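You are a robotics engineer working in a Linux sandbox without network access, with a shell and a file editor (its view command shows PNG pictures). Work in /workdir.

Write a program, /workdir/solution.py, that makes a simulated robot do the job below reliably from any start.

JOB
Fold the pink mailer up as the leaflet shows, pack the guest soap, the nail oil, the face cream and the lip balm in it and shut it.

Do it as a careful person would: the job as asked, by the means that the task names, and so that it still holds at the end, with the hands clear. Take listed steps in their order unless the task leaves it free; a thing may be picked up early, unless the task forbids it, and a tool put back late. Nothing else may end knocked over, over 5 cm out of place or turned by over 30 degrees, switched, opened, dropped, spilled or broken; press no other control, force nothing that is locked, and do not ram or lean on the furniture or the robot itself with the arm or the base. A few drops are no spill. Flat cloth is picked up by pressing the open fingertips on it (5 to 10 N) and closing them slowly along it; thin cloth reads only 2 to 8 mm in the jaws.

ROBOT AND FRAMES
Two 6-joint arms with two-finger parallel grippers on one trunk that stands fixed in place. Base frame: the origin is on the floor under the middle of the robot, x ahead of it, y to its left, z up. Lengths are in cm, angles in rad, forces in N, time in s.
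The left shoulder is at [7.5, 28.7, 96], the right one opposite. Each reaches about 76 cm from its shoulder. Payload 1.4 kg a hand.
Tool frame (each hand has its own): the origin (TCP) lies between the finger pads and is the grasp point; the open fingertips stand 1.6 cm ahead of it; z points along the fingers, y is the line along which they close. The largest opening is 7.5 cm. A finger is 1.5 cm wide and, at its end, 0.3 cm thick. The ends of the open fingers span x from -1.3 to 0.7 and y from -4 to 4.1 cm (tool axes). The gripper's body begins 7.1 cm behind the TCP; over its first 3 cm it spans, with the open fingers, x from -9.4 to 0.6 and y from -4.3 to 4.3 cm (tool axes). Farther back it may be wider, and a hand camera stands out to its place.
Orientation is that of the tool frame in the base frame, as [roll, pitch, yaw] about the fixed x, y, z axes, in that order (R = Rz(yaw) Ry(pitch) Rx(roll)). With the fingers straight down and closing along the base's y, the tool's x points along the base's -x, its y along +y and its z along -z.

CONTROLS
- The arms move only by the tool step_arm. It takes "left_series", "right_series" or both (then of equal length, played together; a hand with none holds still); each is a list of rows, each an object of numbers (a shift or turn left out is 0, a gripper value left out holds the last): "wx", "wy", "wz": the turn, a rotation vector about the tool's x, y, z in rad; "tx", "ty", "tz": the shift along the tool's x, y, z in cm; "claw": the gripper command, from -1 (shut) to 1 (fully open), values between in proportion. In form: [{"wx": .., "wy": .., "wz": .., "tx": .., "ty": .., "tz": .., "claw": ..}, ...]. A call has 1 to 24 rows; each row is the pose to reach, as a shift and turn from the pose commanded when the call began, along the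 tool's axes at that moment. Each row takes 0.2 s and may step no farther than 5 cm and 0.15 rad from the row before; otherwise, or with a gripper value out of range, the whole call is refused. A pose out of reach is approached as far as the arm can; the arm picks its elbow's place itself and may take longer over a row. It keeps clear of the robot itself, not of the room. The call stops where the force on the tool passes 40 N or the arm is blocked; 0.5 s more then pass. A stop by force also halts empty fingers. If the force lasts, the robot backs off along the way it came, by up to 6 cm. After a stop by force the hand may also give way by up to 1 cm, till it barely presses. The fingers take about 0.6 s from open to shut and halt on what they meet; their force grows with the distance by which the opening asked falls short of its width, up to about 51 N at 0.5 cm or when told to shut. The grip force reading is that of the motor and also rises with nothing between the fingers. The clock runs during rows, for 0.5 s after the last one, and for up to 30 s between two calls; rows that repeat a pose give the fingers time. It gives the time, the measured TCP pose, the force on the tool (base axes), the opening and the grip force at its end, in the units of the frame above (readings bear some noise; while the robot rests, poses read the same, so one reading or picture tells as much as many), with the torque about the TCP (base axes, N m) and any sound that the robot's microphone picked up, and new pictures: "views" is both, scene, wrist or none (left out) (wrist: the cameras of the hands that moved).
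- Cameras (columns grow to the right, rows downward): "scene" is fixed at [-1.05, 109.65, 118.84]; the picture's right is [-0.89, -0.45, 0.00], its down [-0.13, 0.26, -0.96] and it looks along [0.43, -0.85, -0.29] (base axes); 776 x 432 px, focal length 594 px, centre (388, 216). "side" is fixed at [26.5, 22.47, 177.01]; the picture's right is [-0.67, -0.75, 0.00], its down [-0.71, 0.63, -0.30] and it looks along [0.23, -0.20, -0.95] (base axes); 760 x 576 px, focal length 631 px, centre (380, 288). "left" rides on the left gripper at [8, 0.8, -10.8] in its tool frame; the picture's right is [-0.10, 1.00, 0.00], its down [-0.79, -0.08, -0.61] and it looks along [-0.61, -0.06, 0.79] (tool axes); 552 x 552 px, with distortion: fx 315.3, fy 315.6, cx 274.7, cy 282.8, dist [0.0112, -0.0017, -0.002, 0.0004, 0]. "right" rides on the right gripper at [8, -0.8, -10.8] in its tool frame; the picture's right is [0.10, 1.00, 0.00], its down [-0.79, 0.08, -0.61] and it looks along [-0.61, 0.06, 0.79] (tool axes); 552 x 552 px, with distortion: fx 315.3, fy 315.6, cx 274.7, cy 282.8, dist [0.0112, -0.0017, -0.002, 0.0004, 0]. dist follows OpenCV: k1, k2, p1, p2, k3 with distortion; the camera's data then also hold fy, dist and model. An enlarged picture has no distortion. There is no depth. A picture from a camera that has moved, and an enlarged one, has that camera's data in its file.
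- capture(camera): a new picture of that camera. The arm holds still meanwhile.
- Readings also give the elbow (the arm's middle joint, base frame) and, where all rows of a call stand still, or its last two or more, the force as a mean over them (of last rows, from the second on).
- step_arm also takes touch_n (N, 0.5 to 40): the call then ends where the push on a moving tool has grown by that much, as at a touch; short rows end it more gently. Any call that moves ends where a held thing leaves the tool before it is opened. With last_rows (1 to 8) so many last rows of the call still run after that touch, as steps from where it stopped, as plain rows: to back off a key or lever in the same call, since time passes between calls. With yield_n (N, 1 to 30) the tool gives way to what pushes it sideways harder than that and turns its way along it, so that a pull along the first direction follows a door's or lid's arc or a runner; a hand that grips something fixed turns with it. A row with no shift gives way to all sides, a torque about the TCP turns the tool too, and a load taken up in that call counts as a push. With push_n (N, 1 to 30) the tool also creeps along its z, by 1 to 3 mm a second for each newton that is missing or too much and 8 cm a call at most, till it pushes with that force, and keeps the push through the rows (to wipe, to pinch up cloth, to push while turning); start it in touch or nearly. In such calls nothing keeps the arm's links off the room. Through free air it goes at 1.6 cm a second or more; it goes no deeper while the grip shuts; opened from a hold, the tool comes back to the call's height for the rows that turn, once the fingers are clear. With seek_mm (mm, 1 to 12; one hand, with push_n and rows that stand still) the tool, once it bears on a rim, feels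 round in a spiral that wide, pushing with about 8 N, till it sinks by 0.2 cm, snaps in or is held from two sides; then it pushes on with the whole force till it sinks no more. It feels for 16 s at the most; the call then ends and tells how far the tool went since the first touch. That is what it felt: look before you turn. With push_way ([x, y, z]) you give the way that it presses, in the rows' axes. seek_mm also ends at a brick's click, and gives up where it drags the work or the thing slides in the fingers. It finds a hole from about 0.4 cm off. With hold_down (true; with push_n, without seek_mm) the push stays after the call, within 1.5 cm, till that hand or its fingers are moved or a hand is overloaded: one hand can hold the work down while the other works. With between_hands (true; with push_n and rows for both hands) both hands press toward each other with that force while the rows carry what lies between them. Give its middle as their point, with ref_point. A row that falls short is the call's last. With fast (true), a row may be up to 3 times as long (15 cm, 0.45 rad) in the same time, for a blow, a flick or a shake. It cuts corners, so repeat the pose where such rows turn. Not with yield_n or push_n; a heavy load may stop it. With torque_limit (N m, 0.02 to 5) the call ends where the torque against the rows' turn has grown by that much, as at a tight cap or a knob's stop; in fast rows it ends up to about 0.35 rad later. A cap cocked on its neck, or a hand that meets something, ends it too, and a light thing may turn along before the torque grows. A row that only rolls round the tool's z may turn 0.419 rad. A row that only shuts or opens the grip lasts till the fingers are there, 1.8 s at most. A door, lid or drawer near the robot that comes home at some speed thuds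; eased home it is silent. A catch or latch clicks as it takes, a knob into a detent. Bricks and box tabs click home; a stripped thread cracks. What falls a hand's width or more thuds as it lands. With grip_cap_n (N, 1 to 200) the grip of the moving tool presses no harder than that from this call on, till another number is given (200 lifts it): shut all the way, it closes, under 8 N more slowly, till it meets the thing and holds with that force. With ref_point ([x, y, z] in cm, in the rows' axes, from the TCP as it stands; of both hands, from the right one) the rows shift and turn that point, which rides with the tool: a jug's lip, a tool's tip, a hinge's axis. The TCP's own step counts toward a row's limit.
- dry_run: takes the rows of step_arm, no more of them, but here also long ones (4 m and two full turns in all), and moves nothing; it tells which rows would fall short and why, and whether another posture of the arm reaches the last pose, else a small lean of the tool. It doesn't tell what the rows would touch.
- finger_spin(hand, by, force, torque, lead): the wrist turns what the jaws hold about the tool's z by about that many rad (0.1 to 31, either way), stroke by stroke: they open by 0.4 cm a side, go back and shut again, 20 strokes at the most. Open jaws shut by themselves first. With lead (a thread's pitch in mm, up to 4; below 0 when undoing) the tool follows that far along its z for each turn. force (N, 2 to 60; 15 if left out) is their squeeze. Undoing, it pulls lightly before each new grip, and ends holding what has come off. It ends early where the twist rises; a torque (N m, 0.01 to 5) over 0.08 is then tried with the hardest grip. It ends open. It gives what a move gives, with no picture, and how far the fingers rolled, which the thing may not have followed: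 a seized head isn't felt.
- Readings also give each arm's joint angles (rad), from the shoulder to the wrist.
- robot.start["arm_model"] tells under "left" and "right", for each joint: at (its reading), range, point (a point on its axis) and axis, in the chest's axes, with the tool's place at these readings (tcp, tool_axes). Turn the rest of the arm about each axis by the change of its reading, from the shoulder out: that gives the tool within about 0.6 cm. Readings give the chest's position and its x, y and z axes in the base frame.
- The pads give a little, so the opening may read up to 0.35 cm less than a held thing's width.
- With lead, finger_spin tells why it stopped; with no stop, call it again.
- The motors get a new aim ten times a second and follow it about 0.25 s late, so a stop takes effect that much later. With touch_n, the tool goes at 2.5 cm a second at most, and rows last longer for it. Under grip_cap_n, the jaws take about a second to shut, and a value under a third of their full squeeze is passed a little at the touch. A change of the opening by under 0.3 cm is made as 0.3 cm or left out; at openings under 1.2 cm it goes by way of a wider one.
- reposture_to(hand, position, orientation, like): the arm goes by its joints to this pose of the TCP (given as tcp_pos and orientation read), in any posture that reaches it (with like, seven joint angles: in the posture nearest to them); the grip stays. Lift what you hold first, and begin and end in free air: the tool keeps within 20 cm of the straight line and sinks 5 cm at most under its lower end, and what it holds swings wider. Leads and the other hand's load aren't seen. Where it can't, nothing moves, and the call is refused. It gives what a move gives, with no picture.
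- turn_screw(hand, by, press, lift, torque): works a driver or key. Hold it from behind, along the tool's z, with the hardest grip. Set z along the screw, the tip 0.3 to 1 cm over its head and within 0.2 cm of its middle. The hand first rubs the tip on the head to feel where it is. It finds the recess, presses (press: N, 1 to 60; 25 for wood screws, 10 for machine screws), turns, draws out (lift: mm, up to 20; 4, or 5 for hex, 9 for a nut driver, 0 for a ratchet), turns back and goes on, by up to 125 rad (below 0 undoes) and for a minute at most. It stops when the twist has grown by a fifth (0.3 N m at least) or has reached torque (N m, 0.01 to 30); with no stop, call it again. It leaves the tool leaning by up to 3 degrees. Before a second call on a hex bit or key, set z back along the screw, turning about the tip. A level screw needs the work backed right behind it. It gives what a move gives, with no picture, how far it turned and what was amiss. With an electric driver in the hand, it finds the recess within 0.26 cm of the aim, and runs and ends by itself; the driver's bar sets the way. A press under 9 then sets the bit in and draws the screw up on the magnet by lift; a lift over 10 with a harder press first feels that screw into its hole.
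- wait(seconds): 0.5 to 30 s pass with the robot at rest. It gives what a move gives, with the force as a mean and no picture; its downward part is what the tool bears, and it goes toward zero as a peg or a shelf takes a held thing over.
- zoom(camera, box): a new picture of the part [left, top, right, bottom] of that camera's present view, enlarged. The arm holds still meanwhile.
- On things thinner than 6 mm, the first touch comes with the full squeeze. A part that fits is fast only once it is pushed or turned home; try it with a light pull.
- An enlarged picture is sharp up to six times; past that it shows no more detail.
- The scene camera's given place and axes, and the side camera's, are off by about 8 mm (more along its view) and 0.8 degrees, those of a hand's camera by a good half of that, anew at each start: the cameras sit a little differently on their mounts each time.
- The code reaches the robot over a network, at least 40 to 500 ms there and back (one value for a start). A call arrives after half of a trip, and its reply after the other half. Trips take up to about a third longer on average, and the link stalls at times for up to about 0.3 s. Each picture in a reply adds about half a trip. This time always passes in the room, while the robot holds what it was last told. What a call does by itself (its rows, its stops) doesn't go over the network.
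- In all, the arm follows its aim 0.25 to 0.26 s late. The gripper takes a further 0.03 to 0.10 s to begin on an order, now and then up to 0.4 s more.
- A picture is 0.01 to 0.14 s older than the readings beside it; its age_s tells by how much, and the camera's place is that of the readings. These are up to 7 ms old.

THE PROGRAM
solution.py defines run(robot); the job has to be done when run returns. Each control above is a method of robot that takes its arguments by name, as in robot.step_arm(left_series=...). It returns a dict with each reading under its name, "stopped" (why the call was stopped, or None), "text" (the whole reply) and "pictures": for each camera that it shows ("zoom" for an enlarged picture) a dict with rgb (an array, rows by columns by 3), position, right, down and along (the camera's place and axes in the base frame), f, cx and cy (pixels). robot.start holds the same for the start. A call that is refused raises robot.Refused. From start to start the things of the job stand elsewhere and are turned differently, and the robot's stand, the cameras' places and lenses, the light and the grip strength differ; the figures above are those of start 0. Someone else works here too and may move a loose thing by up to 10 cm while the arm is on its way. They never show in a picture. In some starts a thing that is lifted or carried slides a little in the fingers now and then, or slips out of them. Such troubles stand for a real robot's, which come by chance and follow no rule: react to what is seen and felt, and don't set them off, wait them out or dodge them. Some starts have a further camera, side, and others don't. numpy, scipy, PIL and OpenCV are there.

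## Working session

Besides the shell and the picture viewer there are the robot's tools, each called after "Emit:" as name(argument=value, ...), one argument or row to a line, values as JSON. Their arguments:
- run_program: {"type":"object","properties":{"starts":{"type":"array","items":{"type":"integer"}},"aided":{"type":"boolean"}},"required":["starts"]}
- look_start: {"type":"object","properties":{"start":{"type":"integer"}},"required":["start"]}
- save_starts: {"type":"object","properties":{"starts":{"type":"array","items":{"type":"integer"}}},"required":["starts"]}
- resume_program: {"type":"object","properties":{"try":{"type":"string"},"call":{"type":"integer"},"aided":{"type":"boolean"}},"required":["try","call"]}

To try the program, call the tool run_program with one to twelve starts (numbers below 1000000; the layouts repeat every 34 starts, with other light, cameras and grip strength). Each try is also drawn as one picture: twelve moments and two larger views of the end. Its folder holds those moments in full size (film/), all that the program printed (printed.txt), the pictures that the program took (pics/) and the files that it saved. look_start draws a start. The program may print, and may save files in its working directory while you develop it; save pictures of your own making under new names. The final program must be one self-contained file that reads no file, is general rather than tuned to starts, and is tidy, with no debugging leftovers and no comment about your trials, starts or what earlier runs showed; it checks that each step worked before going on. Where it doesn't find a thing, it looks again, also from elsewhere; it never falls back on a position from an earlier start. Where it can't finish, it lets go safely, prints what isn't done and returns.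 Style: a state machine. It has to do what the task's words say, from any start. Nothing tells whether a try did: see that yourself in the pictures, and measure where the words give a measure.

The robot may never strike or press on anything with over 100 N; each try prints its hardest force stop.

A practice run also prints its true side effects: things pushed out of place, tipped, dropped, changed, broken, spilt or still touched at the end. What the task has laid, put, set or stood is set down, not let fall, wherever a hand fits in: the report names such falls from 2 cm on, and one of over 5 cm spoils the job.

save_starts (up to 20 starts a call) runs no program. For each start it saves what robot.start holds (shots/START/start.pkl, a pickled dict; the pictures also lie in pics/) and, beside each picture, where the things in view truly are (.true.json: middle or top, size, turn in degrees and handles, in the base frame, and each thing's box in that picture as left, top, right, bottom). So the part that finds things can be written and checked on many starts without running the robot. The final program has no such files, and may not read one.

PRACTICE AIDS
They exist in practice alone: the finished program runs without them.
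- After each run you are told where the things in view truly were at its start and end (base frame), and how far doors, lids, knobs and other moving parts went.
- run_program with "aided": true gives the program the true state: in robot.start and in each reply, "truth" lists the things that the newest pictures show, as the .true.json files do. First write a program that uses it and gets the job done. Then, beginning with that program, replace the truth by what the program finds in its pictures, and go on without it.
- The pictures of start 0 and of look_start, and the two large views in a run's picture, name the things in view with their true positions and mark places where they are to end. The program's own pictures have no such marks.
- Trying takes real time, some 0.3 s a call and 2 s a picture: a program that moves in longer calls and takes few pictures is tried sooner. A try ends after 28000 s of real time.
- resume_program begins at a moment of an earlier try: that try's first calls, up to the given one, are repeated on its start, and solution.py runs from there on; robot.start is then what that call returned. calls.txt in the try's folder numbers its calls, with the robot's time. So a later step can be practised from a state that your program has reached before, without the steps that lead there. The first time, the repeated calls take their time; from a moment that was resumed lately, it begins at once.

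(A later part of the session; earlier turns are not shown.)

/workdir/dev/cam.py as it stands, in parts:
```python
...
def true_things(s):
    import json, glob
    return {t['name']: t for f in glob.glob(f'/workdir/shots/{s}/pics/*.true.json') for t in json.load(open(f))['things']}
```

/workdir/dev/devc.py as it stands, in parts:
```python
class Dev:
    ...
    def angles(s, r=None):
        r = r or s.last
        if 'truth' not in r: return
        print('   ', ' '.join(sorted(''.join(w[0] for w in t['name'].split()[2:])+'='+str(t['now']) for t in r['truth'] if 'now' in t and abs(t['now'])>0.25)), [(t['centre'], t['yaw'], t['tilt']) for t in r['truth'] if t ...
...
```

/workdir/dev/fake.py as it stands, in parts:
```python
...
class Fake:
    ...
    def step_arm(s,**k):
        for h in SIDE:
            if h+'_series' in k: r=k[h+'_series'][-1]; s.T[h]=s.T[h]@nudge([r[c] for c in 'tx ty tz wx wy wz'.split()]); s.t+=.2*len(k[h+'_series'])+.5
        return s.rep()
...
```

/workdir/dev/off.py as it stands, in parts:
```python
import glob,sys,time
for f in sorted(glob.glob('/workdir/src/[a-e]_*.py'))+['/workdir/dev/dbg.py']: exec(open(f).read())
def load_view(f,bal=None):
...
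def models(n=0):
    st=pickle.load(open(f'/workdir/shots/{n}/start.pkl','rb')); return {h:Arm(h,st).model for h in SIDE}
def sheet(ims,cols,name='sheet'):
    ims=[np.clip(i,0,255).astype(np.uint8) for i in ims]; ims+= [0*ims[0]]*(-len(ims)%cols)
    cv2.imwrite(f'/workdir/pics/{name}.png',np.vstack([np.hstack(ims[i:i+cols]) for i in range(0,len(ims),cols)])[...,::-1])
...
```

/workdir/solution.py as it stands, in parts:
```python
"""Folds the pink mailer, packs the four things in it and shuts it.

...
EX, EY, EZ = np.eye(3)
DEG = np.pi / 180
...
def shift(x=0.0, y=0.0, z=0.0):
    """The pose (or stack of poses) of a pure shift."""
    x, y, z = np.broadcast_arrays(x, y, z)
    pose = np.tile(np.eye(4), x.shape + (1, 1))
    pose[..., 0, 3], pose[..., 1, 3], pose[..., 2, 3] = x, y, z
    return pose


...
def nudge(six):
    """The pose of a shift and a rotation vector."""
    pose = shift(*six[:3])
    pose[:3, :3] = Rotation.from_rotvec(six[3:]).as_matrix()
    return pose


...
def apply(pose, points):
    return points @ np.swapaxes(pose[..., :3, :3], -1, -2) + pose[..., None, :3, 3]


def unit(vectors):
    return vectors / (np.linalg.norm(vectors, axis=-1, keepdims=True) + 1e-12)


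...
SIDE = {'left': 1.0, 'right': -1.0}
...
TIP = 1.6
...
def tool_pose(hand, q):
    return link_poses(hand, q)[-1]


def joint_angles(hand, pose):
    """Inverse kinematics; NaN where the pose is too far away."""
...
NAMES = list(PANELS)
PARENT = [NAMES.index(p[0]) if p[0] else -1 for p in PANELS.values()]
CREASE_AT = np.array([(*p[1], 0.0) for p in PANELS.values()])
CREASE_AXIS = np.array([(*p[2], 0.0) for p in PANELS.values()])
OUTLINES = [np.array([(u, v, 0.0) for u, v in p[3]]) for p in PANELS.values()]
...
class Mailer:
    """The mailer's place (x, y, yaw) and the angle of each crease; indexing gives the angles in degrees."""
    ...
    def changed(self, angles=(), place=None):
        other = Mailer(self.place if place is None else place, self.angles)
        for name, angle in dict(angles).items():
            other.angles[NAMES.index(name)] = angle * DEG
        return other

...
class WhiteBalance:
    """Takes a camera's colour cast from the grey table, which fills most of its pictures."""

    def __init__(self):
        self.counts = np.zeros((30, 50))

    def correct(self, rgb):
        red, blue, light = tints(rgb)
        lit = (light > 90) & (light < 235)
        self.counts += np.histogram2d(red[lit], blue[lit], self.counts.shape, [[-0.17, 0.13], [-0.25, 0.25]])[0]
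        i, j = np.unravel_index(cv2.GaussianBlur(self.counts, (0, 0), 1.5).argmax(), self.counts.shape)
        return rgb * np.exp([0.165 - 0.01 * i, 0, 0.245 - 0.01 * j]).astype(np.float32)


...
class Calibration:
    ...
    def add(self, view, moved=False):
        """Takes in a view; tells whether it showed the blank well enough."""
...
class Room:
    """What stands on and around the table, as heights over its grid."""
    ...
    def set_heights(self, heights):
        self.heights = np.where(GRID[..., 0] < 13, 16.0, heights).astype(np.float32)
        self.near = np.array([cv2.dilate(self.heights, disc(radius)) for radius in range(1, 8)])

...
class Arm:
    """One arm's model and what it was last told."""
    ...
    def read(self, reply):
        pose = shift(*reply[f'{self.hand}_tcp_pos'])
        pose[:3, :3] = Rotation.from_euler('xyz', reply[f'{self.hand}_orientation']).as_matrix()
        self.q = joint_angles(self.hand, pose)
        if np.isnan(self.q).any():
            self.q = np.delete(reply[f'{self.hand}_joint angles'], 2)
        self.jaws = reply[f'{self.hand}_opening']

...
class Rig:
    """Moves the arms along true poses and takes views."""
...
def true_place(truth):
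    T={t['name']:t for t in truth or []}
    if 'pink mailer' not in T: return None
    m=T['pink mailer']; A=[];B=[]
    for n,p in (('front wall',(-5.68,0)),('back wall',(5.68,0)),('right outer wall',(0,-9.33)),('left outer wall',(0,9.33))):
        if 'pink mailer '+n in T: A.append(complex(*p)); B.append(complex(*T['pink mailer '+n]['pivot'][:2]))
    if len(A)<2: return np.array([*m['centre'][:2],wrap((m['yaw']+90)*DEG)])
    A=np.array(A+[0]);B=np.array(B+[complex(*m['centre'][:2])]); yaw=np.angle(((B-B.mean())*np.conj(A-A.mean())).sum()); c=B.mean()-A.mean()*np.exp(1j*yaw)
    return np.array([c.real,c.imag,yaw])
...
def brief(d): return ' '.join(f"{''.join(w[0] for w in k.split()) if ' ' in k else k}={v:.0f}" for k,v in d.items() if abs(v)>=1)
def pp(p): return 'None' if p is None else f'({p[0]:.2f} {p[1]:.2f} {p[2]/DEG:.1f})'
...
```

View /workdir/pics/sheet.png

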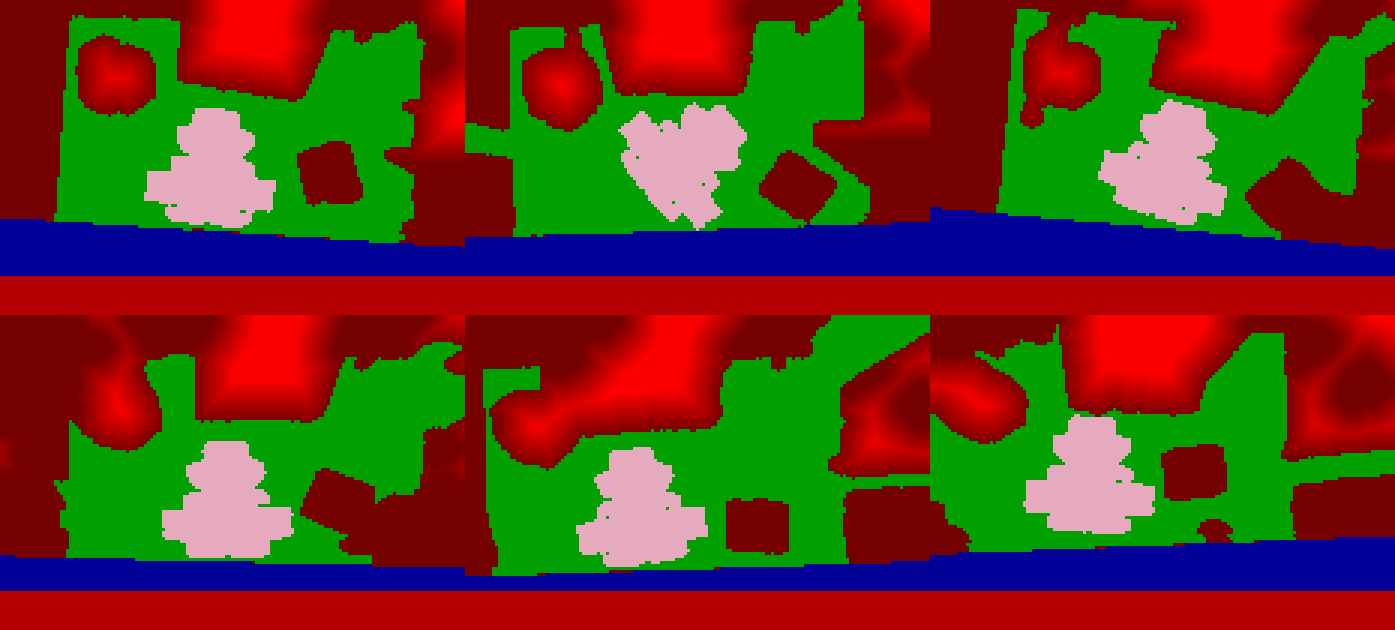

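```bash
cd /workdir
cat > dev/twin.py <<'EOF'
"""My own rough physics stand-in (for designing moves). usage: exec after solution.py"""
import mujoco, os, sys, pickle, copy
sys.path.insert(0,'/workdir/dev'); from cam import true_things
def _v(a): return ' '.join(f'{x/100:.5f}' for x in np.ravel(a))
KP=[80,80,80,20,15,10]; KD=[5,5,5,1.2,1,.6]; DB=np.array([.25,.84,.49,.55,.46,.44])*DEG
PAR=dict(K=.42,rho=.045,mu_f=1.0,mu_t=.7,mu_c=.5,neg=-100,k0=.54,k1=.65)
PAR.update(eval('dict('+os.environ.get('PAR','')+')'))
def twin_xml(T,edge):
    prof=[(0,-.6,.3),(2,-2.1,.7),(4,-3.7,1.5),(5,-4.8,2.),(6,-6.5,2.5),(7,-9.4,2.8)]; asset=''
    for sg in (1,-1):
        for k,(a,b) in enumerate(((0,1),(1,3),(3,5))):
            asset+=f'<mesh name="f{sg}{k}" vertex="{_v([(x,sg*y,TIP-d) for d,x0,t in (prof[a],prof[b]) for x in (x0,.6) for y in (0,t)])}"/>'
    arms='';act='';eq=''
    for h,s in SIDE.items():
        J=lambda j,ax,ref=0: f'<joint name="{h}{j}" axis="{ax}" ref="{ref}" damping="{KD[j]}" armature=".02" frictionloss="{DB[j]*KP[j]}" solimpfriction=".999 .999 .001" solreffriction=".004 1"/>'
        G=lambda a,m=.3,c='.25 .25 .25': f'<geom {a} mass="{m}" rgba="{c} 1" contype="{2 if s>0 else 4}" conaffinity="{5 if s>0 else 3}" friction="{PAR["mu_f"]} .005 .0001" priority="2"/>'
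        fing=''.join(f'<body gravcomp="1"><joint name="{h}f{sg}" type="slide" axis="0 {sg} 0" damping="150" armature=".5"/>'+''.join(G(f'type="mesh" mesh="f{sg}{k}"',.02) for k in range(3))+'</body>' for sg in (1,-1))
        arms+=f'''<body pos="{_v([6,30*s,96])}" gravcomp="1">{J(0,f"0 0 {-s}")}{G('size=".04"')}<body pos=".02 0 0" gravcomp="1">{J(1,"0 1 0")}{G('type="capsule" size=".03" fromto="0 0 0 0 0 .264"',1.2,'.9 .9 .9')}
<body pos="0 0 .264" gravcomp="1">{J(2,"0 1 0",np.pi/2)}{G('type="capsule" size=".028" fromto=".03 0 .06 .245 0 .06"',.85,'.9 .9 .9')}<body pos=".245 0 .06" gravcomp="1">{J(3,"0 1 0",np.pi/2)}{G('type="capsule" size=".033" fromto="0 0 0 0 0 -.074"',.45)}
<body pos="0 0 -.074" gravcomp="1">{J(4,f"{s} 0 0",np.pi/2)}{J(5,f"0 0 {s}")}{G('type="capsule" size=".03" fromto="0 0 0 0 0 -.05"',.5)}<body name="{h}" pos="-.044 0 -.1663" quat="0 0 1 0" gravcomp="1">
{G('type="box" pos="-.044 0 -.078" size=".05 .043 .022"',.3)}{G('type="capsule" size=".006" fromto="0 0 -.12 .085 0 -.125"',.01)}{G(f'type="box" pos=".09 {.008*s} -.122" size=".008 .008 .008"',.01)}{fing}</body></body></body></body></body></body>'''
        act+=''.join(f'<position joint="{h}{j}" kp="{KP[j]}"/>' for j in range(6))+''.join(f'<position joint="{h}f{sg}" kp="20000" forcerange="-50 50"/>' for sg in (1,-1))
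        eq+=f'<joint joint1="{h}f1" joint2="{h}f-1" solref=".003 1" solimp=".99 .999 .001"/>'
    def panel(i):
        nonlocal asset
        o=OUTLINES[i]; n=NAMES[i]; parts=[o]
        if 'inner' in n: parts=[o[[0,1,2,-1]],o[3:7],o[7:11]]
        if n=='base':
            R=lambda a,b,c,d: np.array([(a,c,0),(b,c,0),(b,d,0),(a,d,0)])
            parts=[R(-5.68,5.68,-8.43,8.43)]+[R(a,b,s*c,s*d) for s in (1,-1) for a,b,c,d in ((-5.68,5.68,8.9,9.33),(-5.68,-4.13,8.43,8.9),(-1.78,1.78,8.43,8.9),(4.13,5.68,8.43,8.9))]
        g=''
        for k,p in enumerate(parts):
            p=p-CREASE_AT[i]; c=f'density="{PAR["rho"]*5000}" rgba=".85 .65 .7 1" friction="{PAR["mu_c"]} .005 .0001"'
            if n in ('base','front','back','lid') or 'outer' in n or 'top' in n: g+=f'<geom type="box" pos="{_v((p.max(0)+p.min(0))/2)}" size="{_v((p.max(0)-p.min(0))/2+EZ*.1)}" {c}/>'
            else: asset+=f'<mesh name="p{i}_{k}" vertex="{_v(np.r_[p+EZ*.1,p-EZ*.1])}"/>'; g+=f'<geom type="mesh" mesh="p{i}_{k}" {c}/>'
        L=np.ptp((o[np.abs((o-CREASE_AT[i])@np.cross(CREASE_AXIS[i],EZ))<.01] if i else o)@CREASE_AXIS[i])/100*PAR['K']
        j=f'<joint name="c{i}" axis="{_v(CREASE_AXIS[i])}" stiffness="{L}" damping="{L*.06}" armature="2e-5" range="{PAR["neg"]*DEG} {178*DEG}"/>' if i else '<freejoint name="box"/>'
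        return f'<body name="p{i}" pos="{_v(CREASE_AT[i]-CREASE_AT[max(PARENT[i],0)])}">{j}{g}'+''.join(panel(k) for k in range(len(NAMES)) if PARENT[k]==i)+'</body>'
    box=panel(0); items=''; C=[]
    for n,c in (('guest soap','.55 .8 .62'),('nail oil','.5 .62 .9'),('face cream','.85 .85 .85'),('lip balm','.55 .4 .1')):
        t=T[n]; s=np.array(t['size'])/2; C.append(t['centre'])
        items+=f'<body name="{n}" pos="{_v(t["centre"])}" euler="0 0 {t["yaw"]*DEG}"><freejoint/><geom condim="4" mass=".03" rgba="{c} 1" '+(f'type="box" size="{_v(s)}"' if s[0]!=s[1] else f'type="cylinder" size="{_v(s[1:])}"')+'/></body>'
    C=np.mean(C,0); a=-np.arctan(edge[1])
    return f'''<mujoco><compiler angle="radian"/><option timestep=".002" integrator="implicitfast" cone="elliptic" impratio="5"/><default><geom solref=".004 1" solimp=".98 .999 .0005"/></default><asset>{asset}</asset><worldbody>
<geom type="box" pos="{_v([edge[0]+38*np.cos(a),38*np.sin(a),72])}" euler="0 0 {a}" size=".38 .66 .02" rgba=".62 .62 .62 1" friction="{PAR['mu_t']} .005 .0001" priority="1"/>
<geom type="box" pos="{_v([C[0],C[1],74.3])}" euler="0 0 {t['yaw']*DEG}" size=".085 .1 .003" rgba=".8 .66 .45 1"/><geom type="plane" size="5 5 1" rgba=".7 .55 .35 1"/>{arms}{box}{items}</worldbody><actuator>{act}</actuator><equality>{eq}</equality></mujoco>'''
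class Twin:
    class Refused(Exception): pass
    twin=1; truth=None
    def __init__(s,n,edge=None):
        s.st=pickle.load(open(f'/workdir/shots/{n}/start.pkl','rb')); T=true_things(n); s.n=0; s.film=[]; s.maxf=0
        s.rooms=pickle.load(open('/workdir/dev/rooms.pkl','rb')); dp=s.rooms[n]['depth']; s.room=s.rooms[n]
        s.m=m=mujoco.MjModel.from_xml_string(twin_xml(T,(-dp[0,70],dp[0,70]-dp[0,71]))); s.d=d=mujoco.MjData(m)
        s.qa={h:m.joint(h+'0').qposadr[0] for h in SIDE}; s.ca=m.joint('c1').qposadr[0]; s.ci=np.array([m.joint(f'c{i}').qposadr[0] for i in range(1,17)]); s.cmd={}; s.claw={}; s.mount={}
        for k,h in enumerate(SIDE):
            a=Arm(h,s.st); s.mount[h]=a.model.camera_mount; d.qpos[s.qa[h]:][:8]=d.ctrl[8*k:][:8]=[*a.q,.0375,.0375]; s.cmd[h]=tool_pose(h,a.q); s.claw[h]=1
        t=T['pink mailer']; s.put(Mailer([*t['centre'][:2],(t['yaw']+90)*DEG])); s.start=dict(s.st,**s.rep()); s.every=None
    def put(s,ml):
        a=s.m.joint('box').qposadr[0]; p=ml.place; s.d.qpos[a:a+7]=[p[0]/100,p[1]/100,.741,np.cos(p[2]/2),0,0,np.sin(p[2]/2)]
        s.d.qpos[s.ci]=s.m.qpos_spring[s.ci]=ml.angles[1:]; mujoco.mj_forward(s.m,s.d)
    def mailer(s):
        b=s.d.body('p0'); ml=Mailer([*b.xpos[:2]*100,np.arctan2(b.xmat[3],b.xmat[0])],np.r_[0,s.d.qpos[s.ci]]); ml.tilt=np.arccos(min(1,b.xmat[8]))/DEG; return ml
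    def rep(s):
        r=dict(stopped=None,text='',time_s=s.d.time); s.t=s.d.time
        for h in SIDE:
            q=s.d.qpos[s.qa[h]:][:8]; T=tool_pose(h,q[:6])
            r.update({h+'_tcp_pos':T[:3,3],h+'_orientation':Rotation.from_matrix(T[:3,:3]).as_euler('xyz'),h+'_opening':max(0,q[6:].sum()*100),h+'_joint angles':np.insert(q[:6],2,0)})
        return r
    def tick(s):
        for k,h in enumerate(SIDE):
            c=s.d.ctrl[8*k+6:][:2]; c+=np.clip(((s.claw[h]+1)*.01875 if s.claw[h]>-1 else -.002)-c,-.00125,.00125)
        mujoco.mj_step(s.m,s.d,10); th=s.d.qpos[s.ci]; p=s.m.qpos_spring[s.ci]; y=12*DEG
        up=np.maximum(th-y,0); lo=PAR['k0']*up; p=np.where(th>y,np.maximum(p,lo),p); p=p+np.where(th>y,np.maximum(PAR['k1']*up-p,0),0)*.02/7
        s.m.qpos_spring[s.ci]=np.minimum(p,th+PAR.get('rev',25)*DEG)
        if s.every and s.d.time>=s.next: s.next=s.d.time+s.every; s.snap()
    def step_arm(s,**kw):
        s.n+=1; S={h:kw[h+'_series'] for h in SIDE if h+'_series' in kw}; T0=dict(s.cmd)
        for i in range(len(list(S.values())[0])):
            a=s.d.ctrl.copy(); b=a.copy()
            for k,h in enumerate(SIDE):
                if h in S: r=S[h][i]; s.cmd[h]=T0[h]@nudge([r[c] for c in 'tx ty tz wx wy wz'.split()]); b[8*k:][:6]=joint_angles(h,s.cmd[h]); s.claw[h]=r['claw']
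            for j in range(10): s.d.ctrl+=(b-a)/10; s.tick()
        for j in range(25): s.tick()
        return s.rep()
    def wait(s,seconds):
        s.n+=1
        for j in range(int(seconds*50)): s.tick()
        return s.rep()
    def render(s,C,W,H,f,cx,cy):
        X=np.stack(np.meshgrid(np.arange(W)+.5-cx,np.arange(H)+.5-cy,[f]),-1).reshape(-1,3); r=unit(X)@C[:3,:3].T; g=np.zeros(len(r),np.int32); t=np.zeros(len(r)); N=np.zeros(3*len(r))
        mujoco.mj_multiRay(s.m,s.d,C[:3,3]/100,r.ravel(),None,1,-1,g,t,N,len(r),5.); N=N.reshape(-1,3)
        return np.clip(s.m.geom_rgba[g,:3]*(.76+.26*N@unit(np.array([-.5,.3,.8])))[:,None]*255*(g>=0)[:,None],0,255).astype(np.uint8).reshape(H,W,3)
    def roll(s,every,eye=(-40,25,25),at=(0,0,5),size=40):
        s.every=every; s.next=s.d.time; B=s.mailer().pose; e,a=apply(B,np.array([np.add(at,eye),at],float)); z=unit(a-e); x=unit(np.cross(z,EZ)); s.C=shift(*e); s.C[:3,:3]=np.c_[x,np.cross(z,x),z]; s.f=280*np.linalg.norm(a-e)/size
    def snap(s):
        im=s.render(s.C,280,210,s.f,140,105); ml=s.mailer(); w=brief({n:ml[n] for n in NAMES[1:] if abs(ml[n])>3}).split()
        for k,l in enumerate([f'{s.d.time:.1f} tilt {ml.tilt:.0f}']+[' '.join(w[i:i+5]) for i in range(0,len(w),5)]): cv2.putText(im,l,(2,10+10*k),0,.33,(255,255,0),1,cv2.LINE_AA)
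        s.film.append(im)
    def save(s,cols=5,most=15):
        if not s.film: return
        ims=[s.film[i] for i in np.unique(np.linspace(0,len(s.film)-1,most).round().astype(int))]; ims+=[0*ims[0]]*(-len(ims)%cols)
        cv2.imwrite('/workdir/pics/sheet.png',np.vstack([np.hstack(ims[i:i+cols]) for i in range(0,len(ims),cols)])[...,::-1])
    def capture(s,camera):
        s.n+=1; p=dict(s.st['pictures'][camera]); p['dist']=np.zeros(5); p['fy']=p['f']
        p['rgb']=s.render(tool_pose(camera,s.d.qpos[s.qa[camera]:][:6])@s.mount[camera],552,552,p['f'],p['cx'],p['cy']); return dict(s.rep(),pictures={camera:p})
    def say(s,tag=''):
        ml=s.mailer(); print(f'{s.d.time:6.1f} {tag} {pp(ml.place)} tilt {ml.tilt:.0f}',brief({n:ml[n] for n in NAMES[1:]}))
def twin_rig(n):
    tw=Twin(n); rig=Rig(tw); rig.room.__dict__.update(tw.room); rig.room.set_heights(rig.room.heights)
    for a in rig.arms.values(): a.model.errors[:]=0
    return tw,rig
EOF
cat > /tmp/t.py <<'EOF'
exec(open('/workdir/dev/off.py').read()); exec(open('/workdir/dev/twin.py').read())
tw,rig=twin_rig(4); t=time.time(); tw.wait(5); print(time.time()-t); tw.say()
tw.put(tw.mailer().changed({'front':90,'back':88,'left front ear':90,'left back ear':90,'left outer':40}))
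tw.roll(1,eye=(40,60,50),size=80); t=time.time(); tw.wait(2); print(time.time()-t); tw.say(); tw.save()
EOF
python3 /tmp/t.py
```

```text
0.38079214096069336
   5.0  (42.20 14.60 -5.0) tilt 0 
0.19255614280700684
   7.0  (42.20 14.60 -5.0) tilt 0 front=90 back=87 lfe=90 lbe=90 lo=37
```

```bash
cd /workdir && wc -l src/*.py dev/*.py && cat mk.sh
```

```text
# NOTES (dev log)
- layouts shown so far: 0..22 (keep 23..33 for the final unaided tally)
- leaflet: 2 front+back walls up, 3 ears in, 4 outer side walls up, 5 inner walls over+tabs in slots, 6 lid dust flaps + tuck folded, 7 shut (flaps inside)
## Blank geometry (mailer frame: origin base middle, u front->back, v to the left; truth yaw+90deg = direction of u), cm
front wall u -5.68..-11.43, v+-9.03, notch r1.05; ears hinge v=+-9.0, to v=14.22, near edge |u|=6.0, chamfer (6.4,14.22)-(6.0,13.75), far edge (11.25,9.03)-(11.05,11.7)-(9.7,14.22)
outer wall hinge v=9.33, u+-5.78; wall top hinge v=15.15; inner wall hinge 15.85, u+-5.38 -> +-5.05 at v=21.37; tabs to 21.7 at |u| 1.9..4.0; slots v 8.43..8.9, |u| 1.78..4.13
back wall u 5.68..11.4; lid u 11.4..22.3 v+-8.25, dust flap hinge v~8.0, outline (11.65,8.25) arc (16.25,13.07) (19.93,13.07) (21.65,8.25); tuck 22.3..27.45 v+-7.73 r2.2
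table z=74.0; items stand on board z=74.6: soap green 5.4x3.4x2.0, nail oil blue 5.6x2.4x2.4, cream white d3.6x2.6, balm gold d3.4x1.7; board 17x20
./mk.sh dev/eN.py builds an experiment (dev/head,kin,devc); dev/cam.py project/rectify
  180 src/a_base.py
  131 src/b_box.py
  249 src/c_vision.py
   81 src/d_room.py
  173 src/e_rig.py
   35 dev/armfit.py
   24 dev/armfit2.py
   25 dev/box.py
   19 dev/cam.py
   46 dev/dbg.py
   69 dev/devc.py
   16 dev/e1.py
   12 dev/e2.py
   17 dev/e3.py
   23 dev/e4.py
   25 dev/e5.py
   27 dev/e6.py
   17 dev/e7.py
   32 dev/e8.py
   51 dev/f1.py
   26 dev/fake.py
   13 dev/head.py
   30 dev/kin.py
   17 dev/off.py
   97 dev/pnp.py
   12 dev/sheet.py
   13 dev/tool_starts.py
  111 dev/twin.py
 1571 total
#!/bin/bash
cd /workdir; cat src/[a-e]_*.py dev/dbg.py "$@" > solution.py
```

```bash
cd /workdir && cat src/a_base.py src/b_box.py
```

```text
"""Folds the pink mailer, packs the four things in it and shuts it.

Lengths are in cm. A pose is a 4x4 matrix. The mailer's own frame has its origin in the middle
of its base, u from the front wall to the back wall, v to the left and z up from the table.
"""
import itertools

import cv2
import numpy as np
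from scipy import ndimage
from scipy.spatial import cKDTree
from scipy.spatial.transform import Rotation

# ---------------------------------------------------------------- geometry

EX, EY, EZ = np.eye(3)
DEG = np.pi / 180
TABLE = 74.0


def shift(x=0.0, y=0.0, z=0.0):
    """The pose (or stack of poses) of a pure shift."""
    x, y, z = np.broadcast_arrays(x, y, z)
    pose = np.tile(np.eye(4), x.shape + (1, 1))
    pose[..., 0, 3], pose[..., 1, 3], pose[..., 2, 3] = x, y, z
    return pose


def turn(axis, angle):
    """The pose (or stack of poses) of a turn about a unit axis through the origin."""
    x, y, z = axis
    cross = np.array([[0, -z, y, 0], [z, 0, -x, 0], [-y, x, 0, 0], [0, 0, 0, 0]], float)
    angle = np.asarray(angle, float)[..., None, None]
    return np.eye(4) + np.sin(angle) * cross + (1 - np.cos(angle)) * (cross @ cross)


def nudge(six):
    """The pose of a shift and a rotation vector."""
    pose = shift(*six[:3])
    pose[:3, :3] = Rotation.from_rotvec(six[3:]).as_matrix()
    return pose


def as_six(pose):
    """The shift and rotation vector of a pose (or stack of poses)."""
    return np.concatenate([pose[..., :3, 3], Rotation.from_matrix(pose[..., :3, :3]).as_rotvec()], -1)


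def apply(pose, points):
    return points @ np.swapaxes(pose[..., :3, :3], -1, -2) + pose[..., None, :3, 3]


def unit(vectors):
    return vectors / (np.linalg.norm(vectors, axis=-1, keepdims=True) + 1e-12)


def wrap(angle):
    return (angle + np.pi) % (2 * np.pi) - np.pi


def on_table(place):
    """The pose of a place (x, y, yaw) on the table."""
    place = np.asarray(place, float)
    return shift(place[..., 0], place[..., 1], TABLE) @ turn(EZ, place[..., 2])


inv = np.linalg.inv
DOWN = turn(EY, np.pi)


class Trouble(Exception):
    """A step could not be carried out."""


# ---------------------------------------------------------------- the arms

SIDE = {'left': 1.0, 'right': -1.0}
OTHER = {'left': 'right', 'right': 'left'}
JOINT_LOW = np.array([-2.583, -1.536, 0.42, -1.536, 0.2, -2.059])
JOINT_HIGH = np.array([3.019, 2.059, 2.75, 1.536, 2.94, 2.059])
UPPER_ARM, FOREARM, FOREARM_RISE, WRIST_LINK = 26.4, 24.5, 6.0, 7.4
WRIST_TO_TCP = np.array([4.4, 0.0, 16.63])
TIP = 1.6
WIDE = 7.5


def link_poses(hand, q):
    """The poses of the six links at joint angles q; the last is the tool's."""
    s = SIDE[hand]
    q = np.moveaxis(np.asarray(q, float), -1, 0)
    steps = (shift(6, 30 * s, 96) @ turn(EZ, -s * q[0]),
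             shift(2) @ turn(EY, q[1]),
             shift(z=UPPER_ARM) @ turn(EY, q[2] - np.pi / 2),
             shift(FOREARM, 0, FOREARM_RISE) @ turn(EY, q[3] - np.pi / 2),
             shift(z=-WRIST_LINK) @ turn(EX, s * (q[4] - np.pi / 2)),
             turn(EZ, s * q[5]) @ DOWN @ shift(*WRIST_TO_TCP))
    return list(itertools.accumulate(steps, np.matmul))


def tool_pose(hand, q):
    return link_poses(hand, q)[-1]


def joint_angles(hand, pose):
    """Inverse kinematics; NaN where the pose is too far away."""
    s = SIDE[hand]
    wrist = (pose @ shift(*-WRIST_TO_TCP))[..., :3, 3] - [6, 30 * s, 96]
    bearing = np.arctan2(wrist[..., 1], wrist[..., 0])
    m = turn(EZ, -bearing) @ pose @ DOWN
    pitch = np.arctan2(m[..., 0, 2], m[..., 2, 2])
    lean = -np.arcsin(np.clip(m[..., 1, 2], -1, 1))
    roll = np.arctan2(m[..., 1, 0], m[..., 1, 1])
    out = np.hypot(wrist[..., 0], wrist[..., 1]) - 2 + WRIST_LINK * np.sin(pitch)
    up = wrist[..., 2] + WRIST_LINK * np.cos(pitch)
    span, fore = np.hypot(out, up), np.hypot(FOREARM, FOREARM_RISE)
    with np.errstate(invalid='ignore'):
        shoulder = np.arctan2(out, up) - np.arccos((UPPER_ARM**2 + span**2 - fore**2) / (2 * UPPER_ARM * span))
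        elbow = np.arccos((span**2 - UPPER_ARM**2 - fore**2) / (2 * UPPER_ARM * fore))
    elbow = elbow + np.arctan2(FOREARM_RISE, FOREARM)
    return np.stack([-s * bearing, shoulder, elbow, pitch - shoulder - elbow + np.pi, s * lean + np.pi / 2, s * roll], -1)


def joint_room(q):
    """How far (rad) the joints are from their nearest limit."""
    return np.nan_to_num(np.minimum(q - JOINT_LOW, JOINT_HIGH - q), nan=-9.0).min(-1)


def gravity_torques(hand, q):
    """The torques (N m) that the arm's weight puts on its joints."""
    links = link_poses(hand, q)
    at = [link[..., :3, 3] for link in links]
    masses = ((1, (at[1] + at[2]) / 2, 1.24), (2, (at[2] + at[3]) / 2, 0.85), (3, (at[3] + at[4]) / 2, 0.46),
              (4, at[4], 0.35), (4, at[4] + 6 * links[5][..., :3, 2], 0.7))
    torques = np.zeros(np.shape(q))
    for j in range(1, 5):
        axis = links[j][..., :3, 1] if j < 4 else SIDE[hand] * links[j][..., :3, 0]
        lever = sum(mass * (middle - at[j]) for link, middle, mass in masses if link >= j)
        torques[..., j] = 0.0981 * (lever[..., 0] * axis[..., 1] - lever[..., 1] * axis[..., 0])
    return torques


class ArmModel:
    """Where a tool and its camera truly are, given the motors' angles."""

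    OFFSET, SAG, PLAY, BACKLASH, FOOT, MOUNT = (slice(k, k + 6) for k in range(0, 36, 6))
    USUAL = np.r_[np.zeros(6), np.array([0, .05, .05, .35, .35, 0, 0, .05, 0, .1, .22, 0,
                                         -.17, -.04, 0, -.04, -.07, -.03]) * DEG, 0, 0, 0, 0, -DEG, 0, np.zeros(6)]
    SPREAD = np.r_[np.array([.4, .7, .7, 2.5, 2, 2, .001, .04, .05, .15, .15, .001, .001, .05, .03, .1, .1, .001,
                             .08, .04, .03, .05, .06, .06]) * DEG,
                   1, .4, .8, .6 * DEG, .6 * DEG, .3 * DEG, .6, .6, .6, .4 * DEG, .4 * DEG, .5 * DEG]

    def __init__(self, hand, camera_mount):
        self.hand = hand
        self.camera_mount = camera_mount
        self.errors = self.USUAL.copy()

    def _foot(self, errors):
        foot = shift(6, 30 * SIDE[self.hand], 90)
        return foot @ nudge(errors[self.FOOT]) @ inv(foot)

    def _bend(self, q, errors):
        load = gravity_torques(self.hand, q)
        return errors[self.OFFSET] + errors[self.SAG] * load + errors[self.PLAY] * np.tanh(load / 0.1)

    def links(self, q, way=0.0, errors=None):
        errors = self.errors if errors is None else errors
        foot = self._foot(errors)
        return [foot @ link for link in link_poses(self.hand, q + self._bend(q, errors) + errors[self.BACKLASH] * way)]

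    def tool(self, q, way=0.0):
        return self.links(q, way)[-1]

    def camera(self, q, way=0.0, errors=None):
        errors = self.errors if errors is None else errors
        return self.links(q, way, errors)[-1] @ self.camera_mount @ nudge(errors[self.MOUNT])

    def joints(self, pose):
        """The motor angles that bring the tool to a true pose."""
        true = joint_angles(self.hand, inv(self._foot(self.errors)) @ pose)
        return true - self._bend(true - self.errors[self.OFFSET], self.errors)


# ---------------------------------------------------------------- the mailer

CARD = 0.2
HALF_DEPTH, HALF_WIDTH = 5.68, 9.33


def _arc(u, v, radius, first, last, count):
    return [(u + radius * np.cos(a), v + radius * np.sin(a)) for a in np.linspace(first, last, count) * DEG]


def _both_halves(half):
    return half + [(u, -v) for u, v in half[::-1] if abs(v) > 1e-6]


def _make_panels():
    """For each panel of the flat blank: its parent, a point and the axis of its crease, and its outline."""
    panels = {
        'base': (None, (0, 0), (1, 0), _both_halves([(-5.68, 9.33), (5.68, 9.33)])),
        'front': ('base', (-5.68, 0), (0, 1),
                  _both_halves([(-5.68, 9.0), (-11.43, 9.0)] + _arc(-11.43, 0, 1.05, 90, 0, 4))),
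        'back': ('base', (5.68, 0), (0, -1), _both_halves([(5.68, 9.0), (11.4, 9.0)])),
        'lid': ('back', (11.4, 0), (0, -1), _both_halves([(11.4, 8.2), (22.3, 8.2)])),
        'tuck': ('lid', (22.3, 0), (0, -1), _both_halves([(22.3, 7.73)] + _arc(25.25, 5.53, 2.2, 90, 0, 5)))}
    ear = [(6.0, 9.0), (6.0, 13.75), (6.4, 14.22), (9.65, 14.22), (11.05, 11.7), (11.25, 9.0)]
    wing = [(11.65, 8.2), (12.1, 9.65), (13.0, 10.85), (14.4, 12.0), (16.25, 13.07), (19.93, 13.07), (21.65, 8.2)]
    for side, s in SIDE.items():
        for name, parent, crease, outline in (
                ('front ear', 'front', 9.0, [(-u, v) for u, v in ear]),
                ('back ear', 'back', 9.0, ear),
                ('outer', 'base', 9.33, [(-5.78, 9.33), (5.78, 9.33), (5.78, 15.15), (-5.78, 15.15)]),
                ('top', f'{side} outer', 15.15, [(-5.38, 15.15), (5.38, 15.15), (5.35, 15.85), (-5.35, 15.85)]),
                ('inner', f'{side} top', 15.85, [(-5.35, 15.85), (5.35, 15.85), (5.05, 21.37), (4.0, 21.37), (3.8, 21.7),
                                                (2.1, 21.7), (1.9, 21.37), (-1.9, 21.37), (-2.1, 21.7), (-3.8, 21.7),
                                                (-4.0, 21.37), (-5.05, 21.37)]),
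                ('wing', 'lid', 8.2, wing)):
            panels[f'{side} {name}'] = (parent, (0, s * crease), (s, 0), [(u, s * v) for u, v in outline])
    return panels


PANELS = _make_panels()
NAMES = list(PANELS)
PARENT = [NAMES.index(p[0]) if p[0] else -1 for p in PANELS.values()]
CREASE_AT = np.array([(*p[1], 0.0) for p in PANELS.values()])
CREASE_AXIS = np.array([(*p[2], 0.0) for p in PANELS.values()])
OUTLINES = [np.array([(u, v, 0.0) for u, v in p[3]]) for p in PANELS.values()]


def _ancestry():
    """[i, j] tells whether panel i moves with the crease of panel j."""
    moves = np.eye(len(NAMES), dtype=bool)
    for i in range(1, len(NAMES)):
        moves[i] |= moves[PARENT[i]]
    return moves


def _panel_chart():
    chart = np.full((1000, 1000), 255, np.uint8)
    for i, outline in enumerate(OUTLINES):
        cv2.fillPoly(chart, [np.round((outline[:, :2] + [15, 25]) * 320).astype(np.int32)], i, shift=4)
    return chart


MOVES_WITH = _ancestry()
PANEL_CHART = _panel_chart()


def panel_at(points):
    """The number of the panel at these points of the flat blank; 255 off it."""
    cell = np.clip(np.nan_to_num((points[..., :2] + [15, 25]) * 20 + 0.5), 0, 999).astype(int)
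    return PANEL_CHART[cell[..., 1], cell[..., 0]]


def _rim_samples(spacing=0.5):
    """Points along all outlines: their panel, place, outward direction, and whether they lie on a cut edge."""
    rows = []
    for i, outline in enumerate(OUTLINES):
        ends = np.roll(outline, -1, 0)
        winding = np.sign(np.cross(outline, ends)[:, 2].sum())
        for a, b in zip(outline, ends):
            count = int(np.linalg.norm(b - a) / spacing)
            outward = winding * np.cross(unit(b - a), EZ)
            rows += [(i, a + (b - a) * (k + 0.5) / count, outward) for k in range(count)]
    panel, point, outward = map(np.array, zip(*rows))
    return panel, point, outward, panel_at(point + 0.12 * outward) == 255


def _face_samples():
    points = np.array([(u, v, 0.0) for u in np.arange(-11.3, 28) for v in np.arange(-21.0, 22)])
    panel = panel_at(points)
    return np.r_[panel[panel != 255], RIM_PANEL[RIM_CUT]], np.r_[points[panel != 255], RIM_POINT[RIM_CUT]]


RIM_PANEL, RIM_POINT, RIM_OUT, RIM_CUT = _rim_samples()
FACE_PANEL, FACE_POINT = _face_samples()


class Mailer:
    """The mailer's place (x, y, yaw) and the angle of each crease; indexing gives the angles in degrees."""

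    def __init__(self, place, angles=None):
        self.place = np.array(place, float)
        self.angles = np.zeros(len(NAMES)) if angles is None else np.array(angles, float)

    def __getitem__(self, name):
        return self.angles[NAMES.index(name)] / DEG

    def changed(self, angles=(), place=None):
        other = Mailer(self.place if place is None else place, self.angles)
        for name, angle in dict(angles).items():
            other.angles[NAMES.index(name)] = angle * DEG
        return other

    @property
    def pose(self):
        return on_table(self.place)

    def frames(self):
        """For each panel, the pose that takes it from the flat blank to where it is."""
        folds = np.tile(np.eye(4), (len(NAMES), 1, 1))
        folds[:, :3, :3] = Rotation.from_rotvec(CREASE_AXIS * self.angles[:, None]).as_matrix()
        folds[:, :3, 3] = CREASE_AT - np.einsum('nij,nj->ni', folds[:, :3, :3], CREASE_AT)
        folds[0] = self.pose @ shift(z=CARD / 2)
        for i in range(1, len(NAMES)):
            folds[i] = folds[PARENT[i]] @ folds[i]
        return folds

    def points(self):
        """Points all over the card."""
        return apply(self.frames()[FACE_PANEL], FACE_POINT[:, None])[:, 0]
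```

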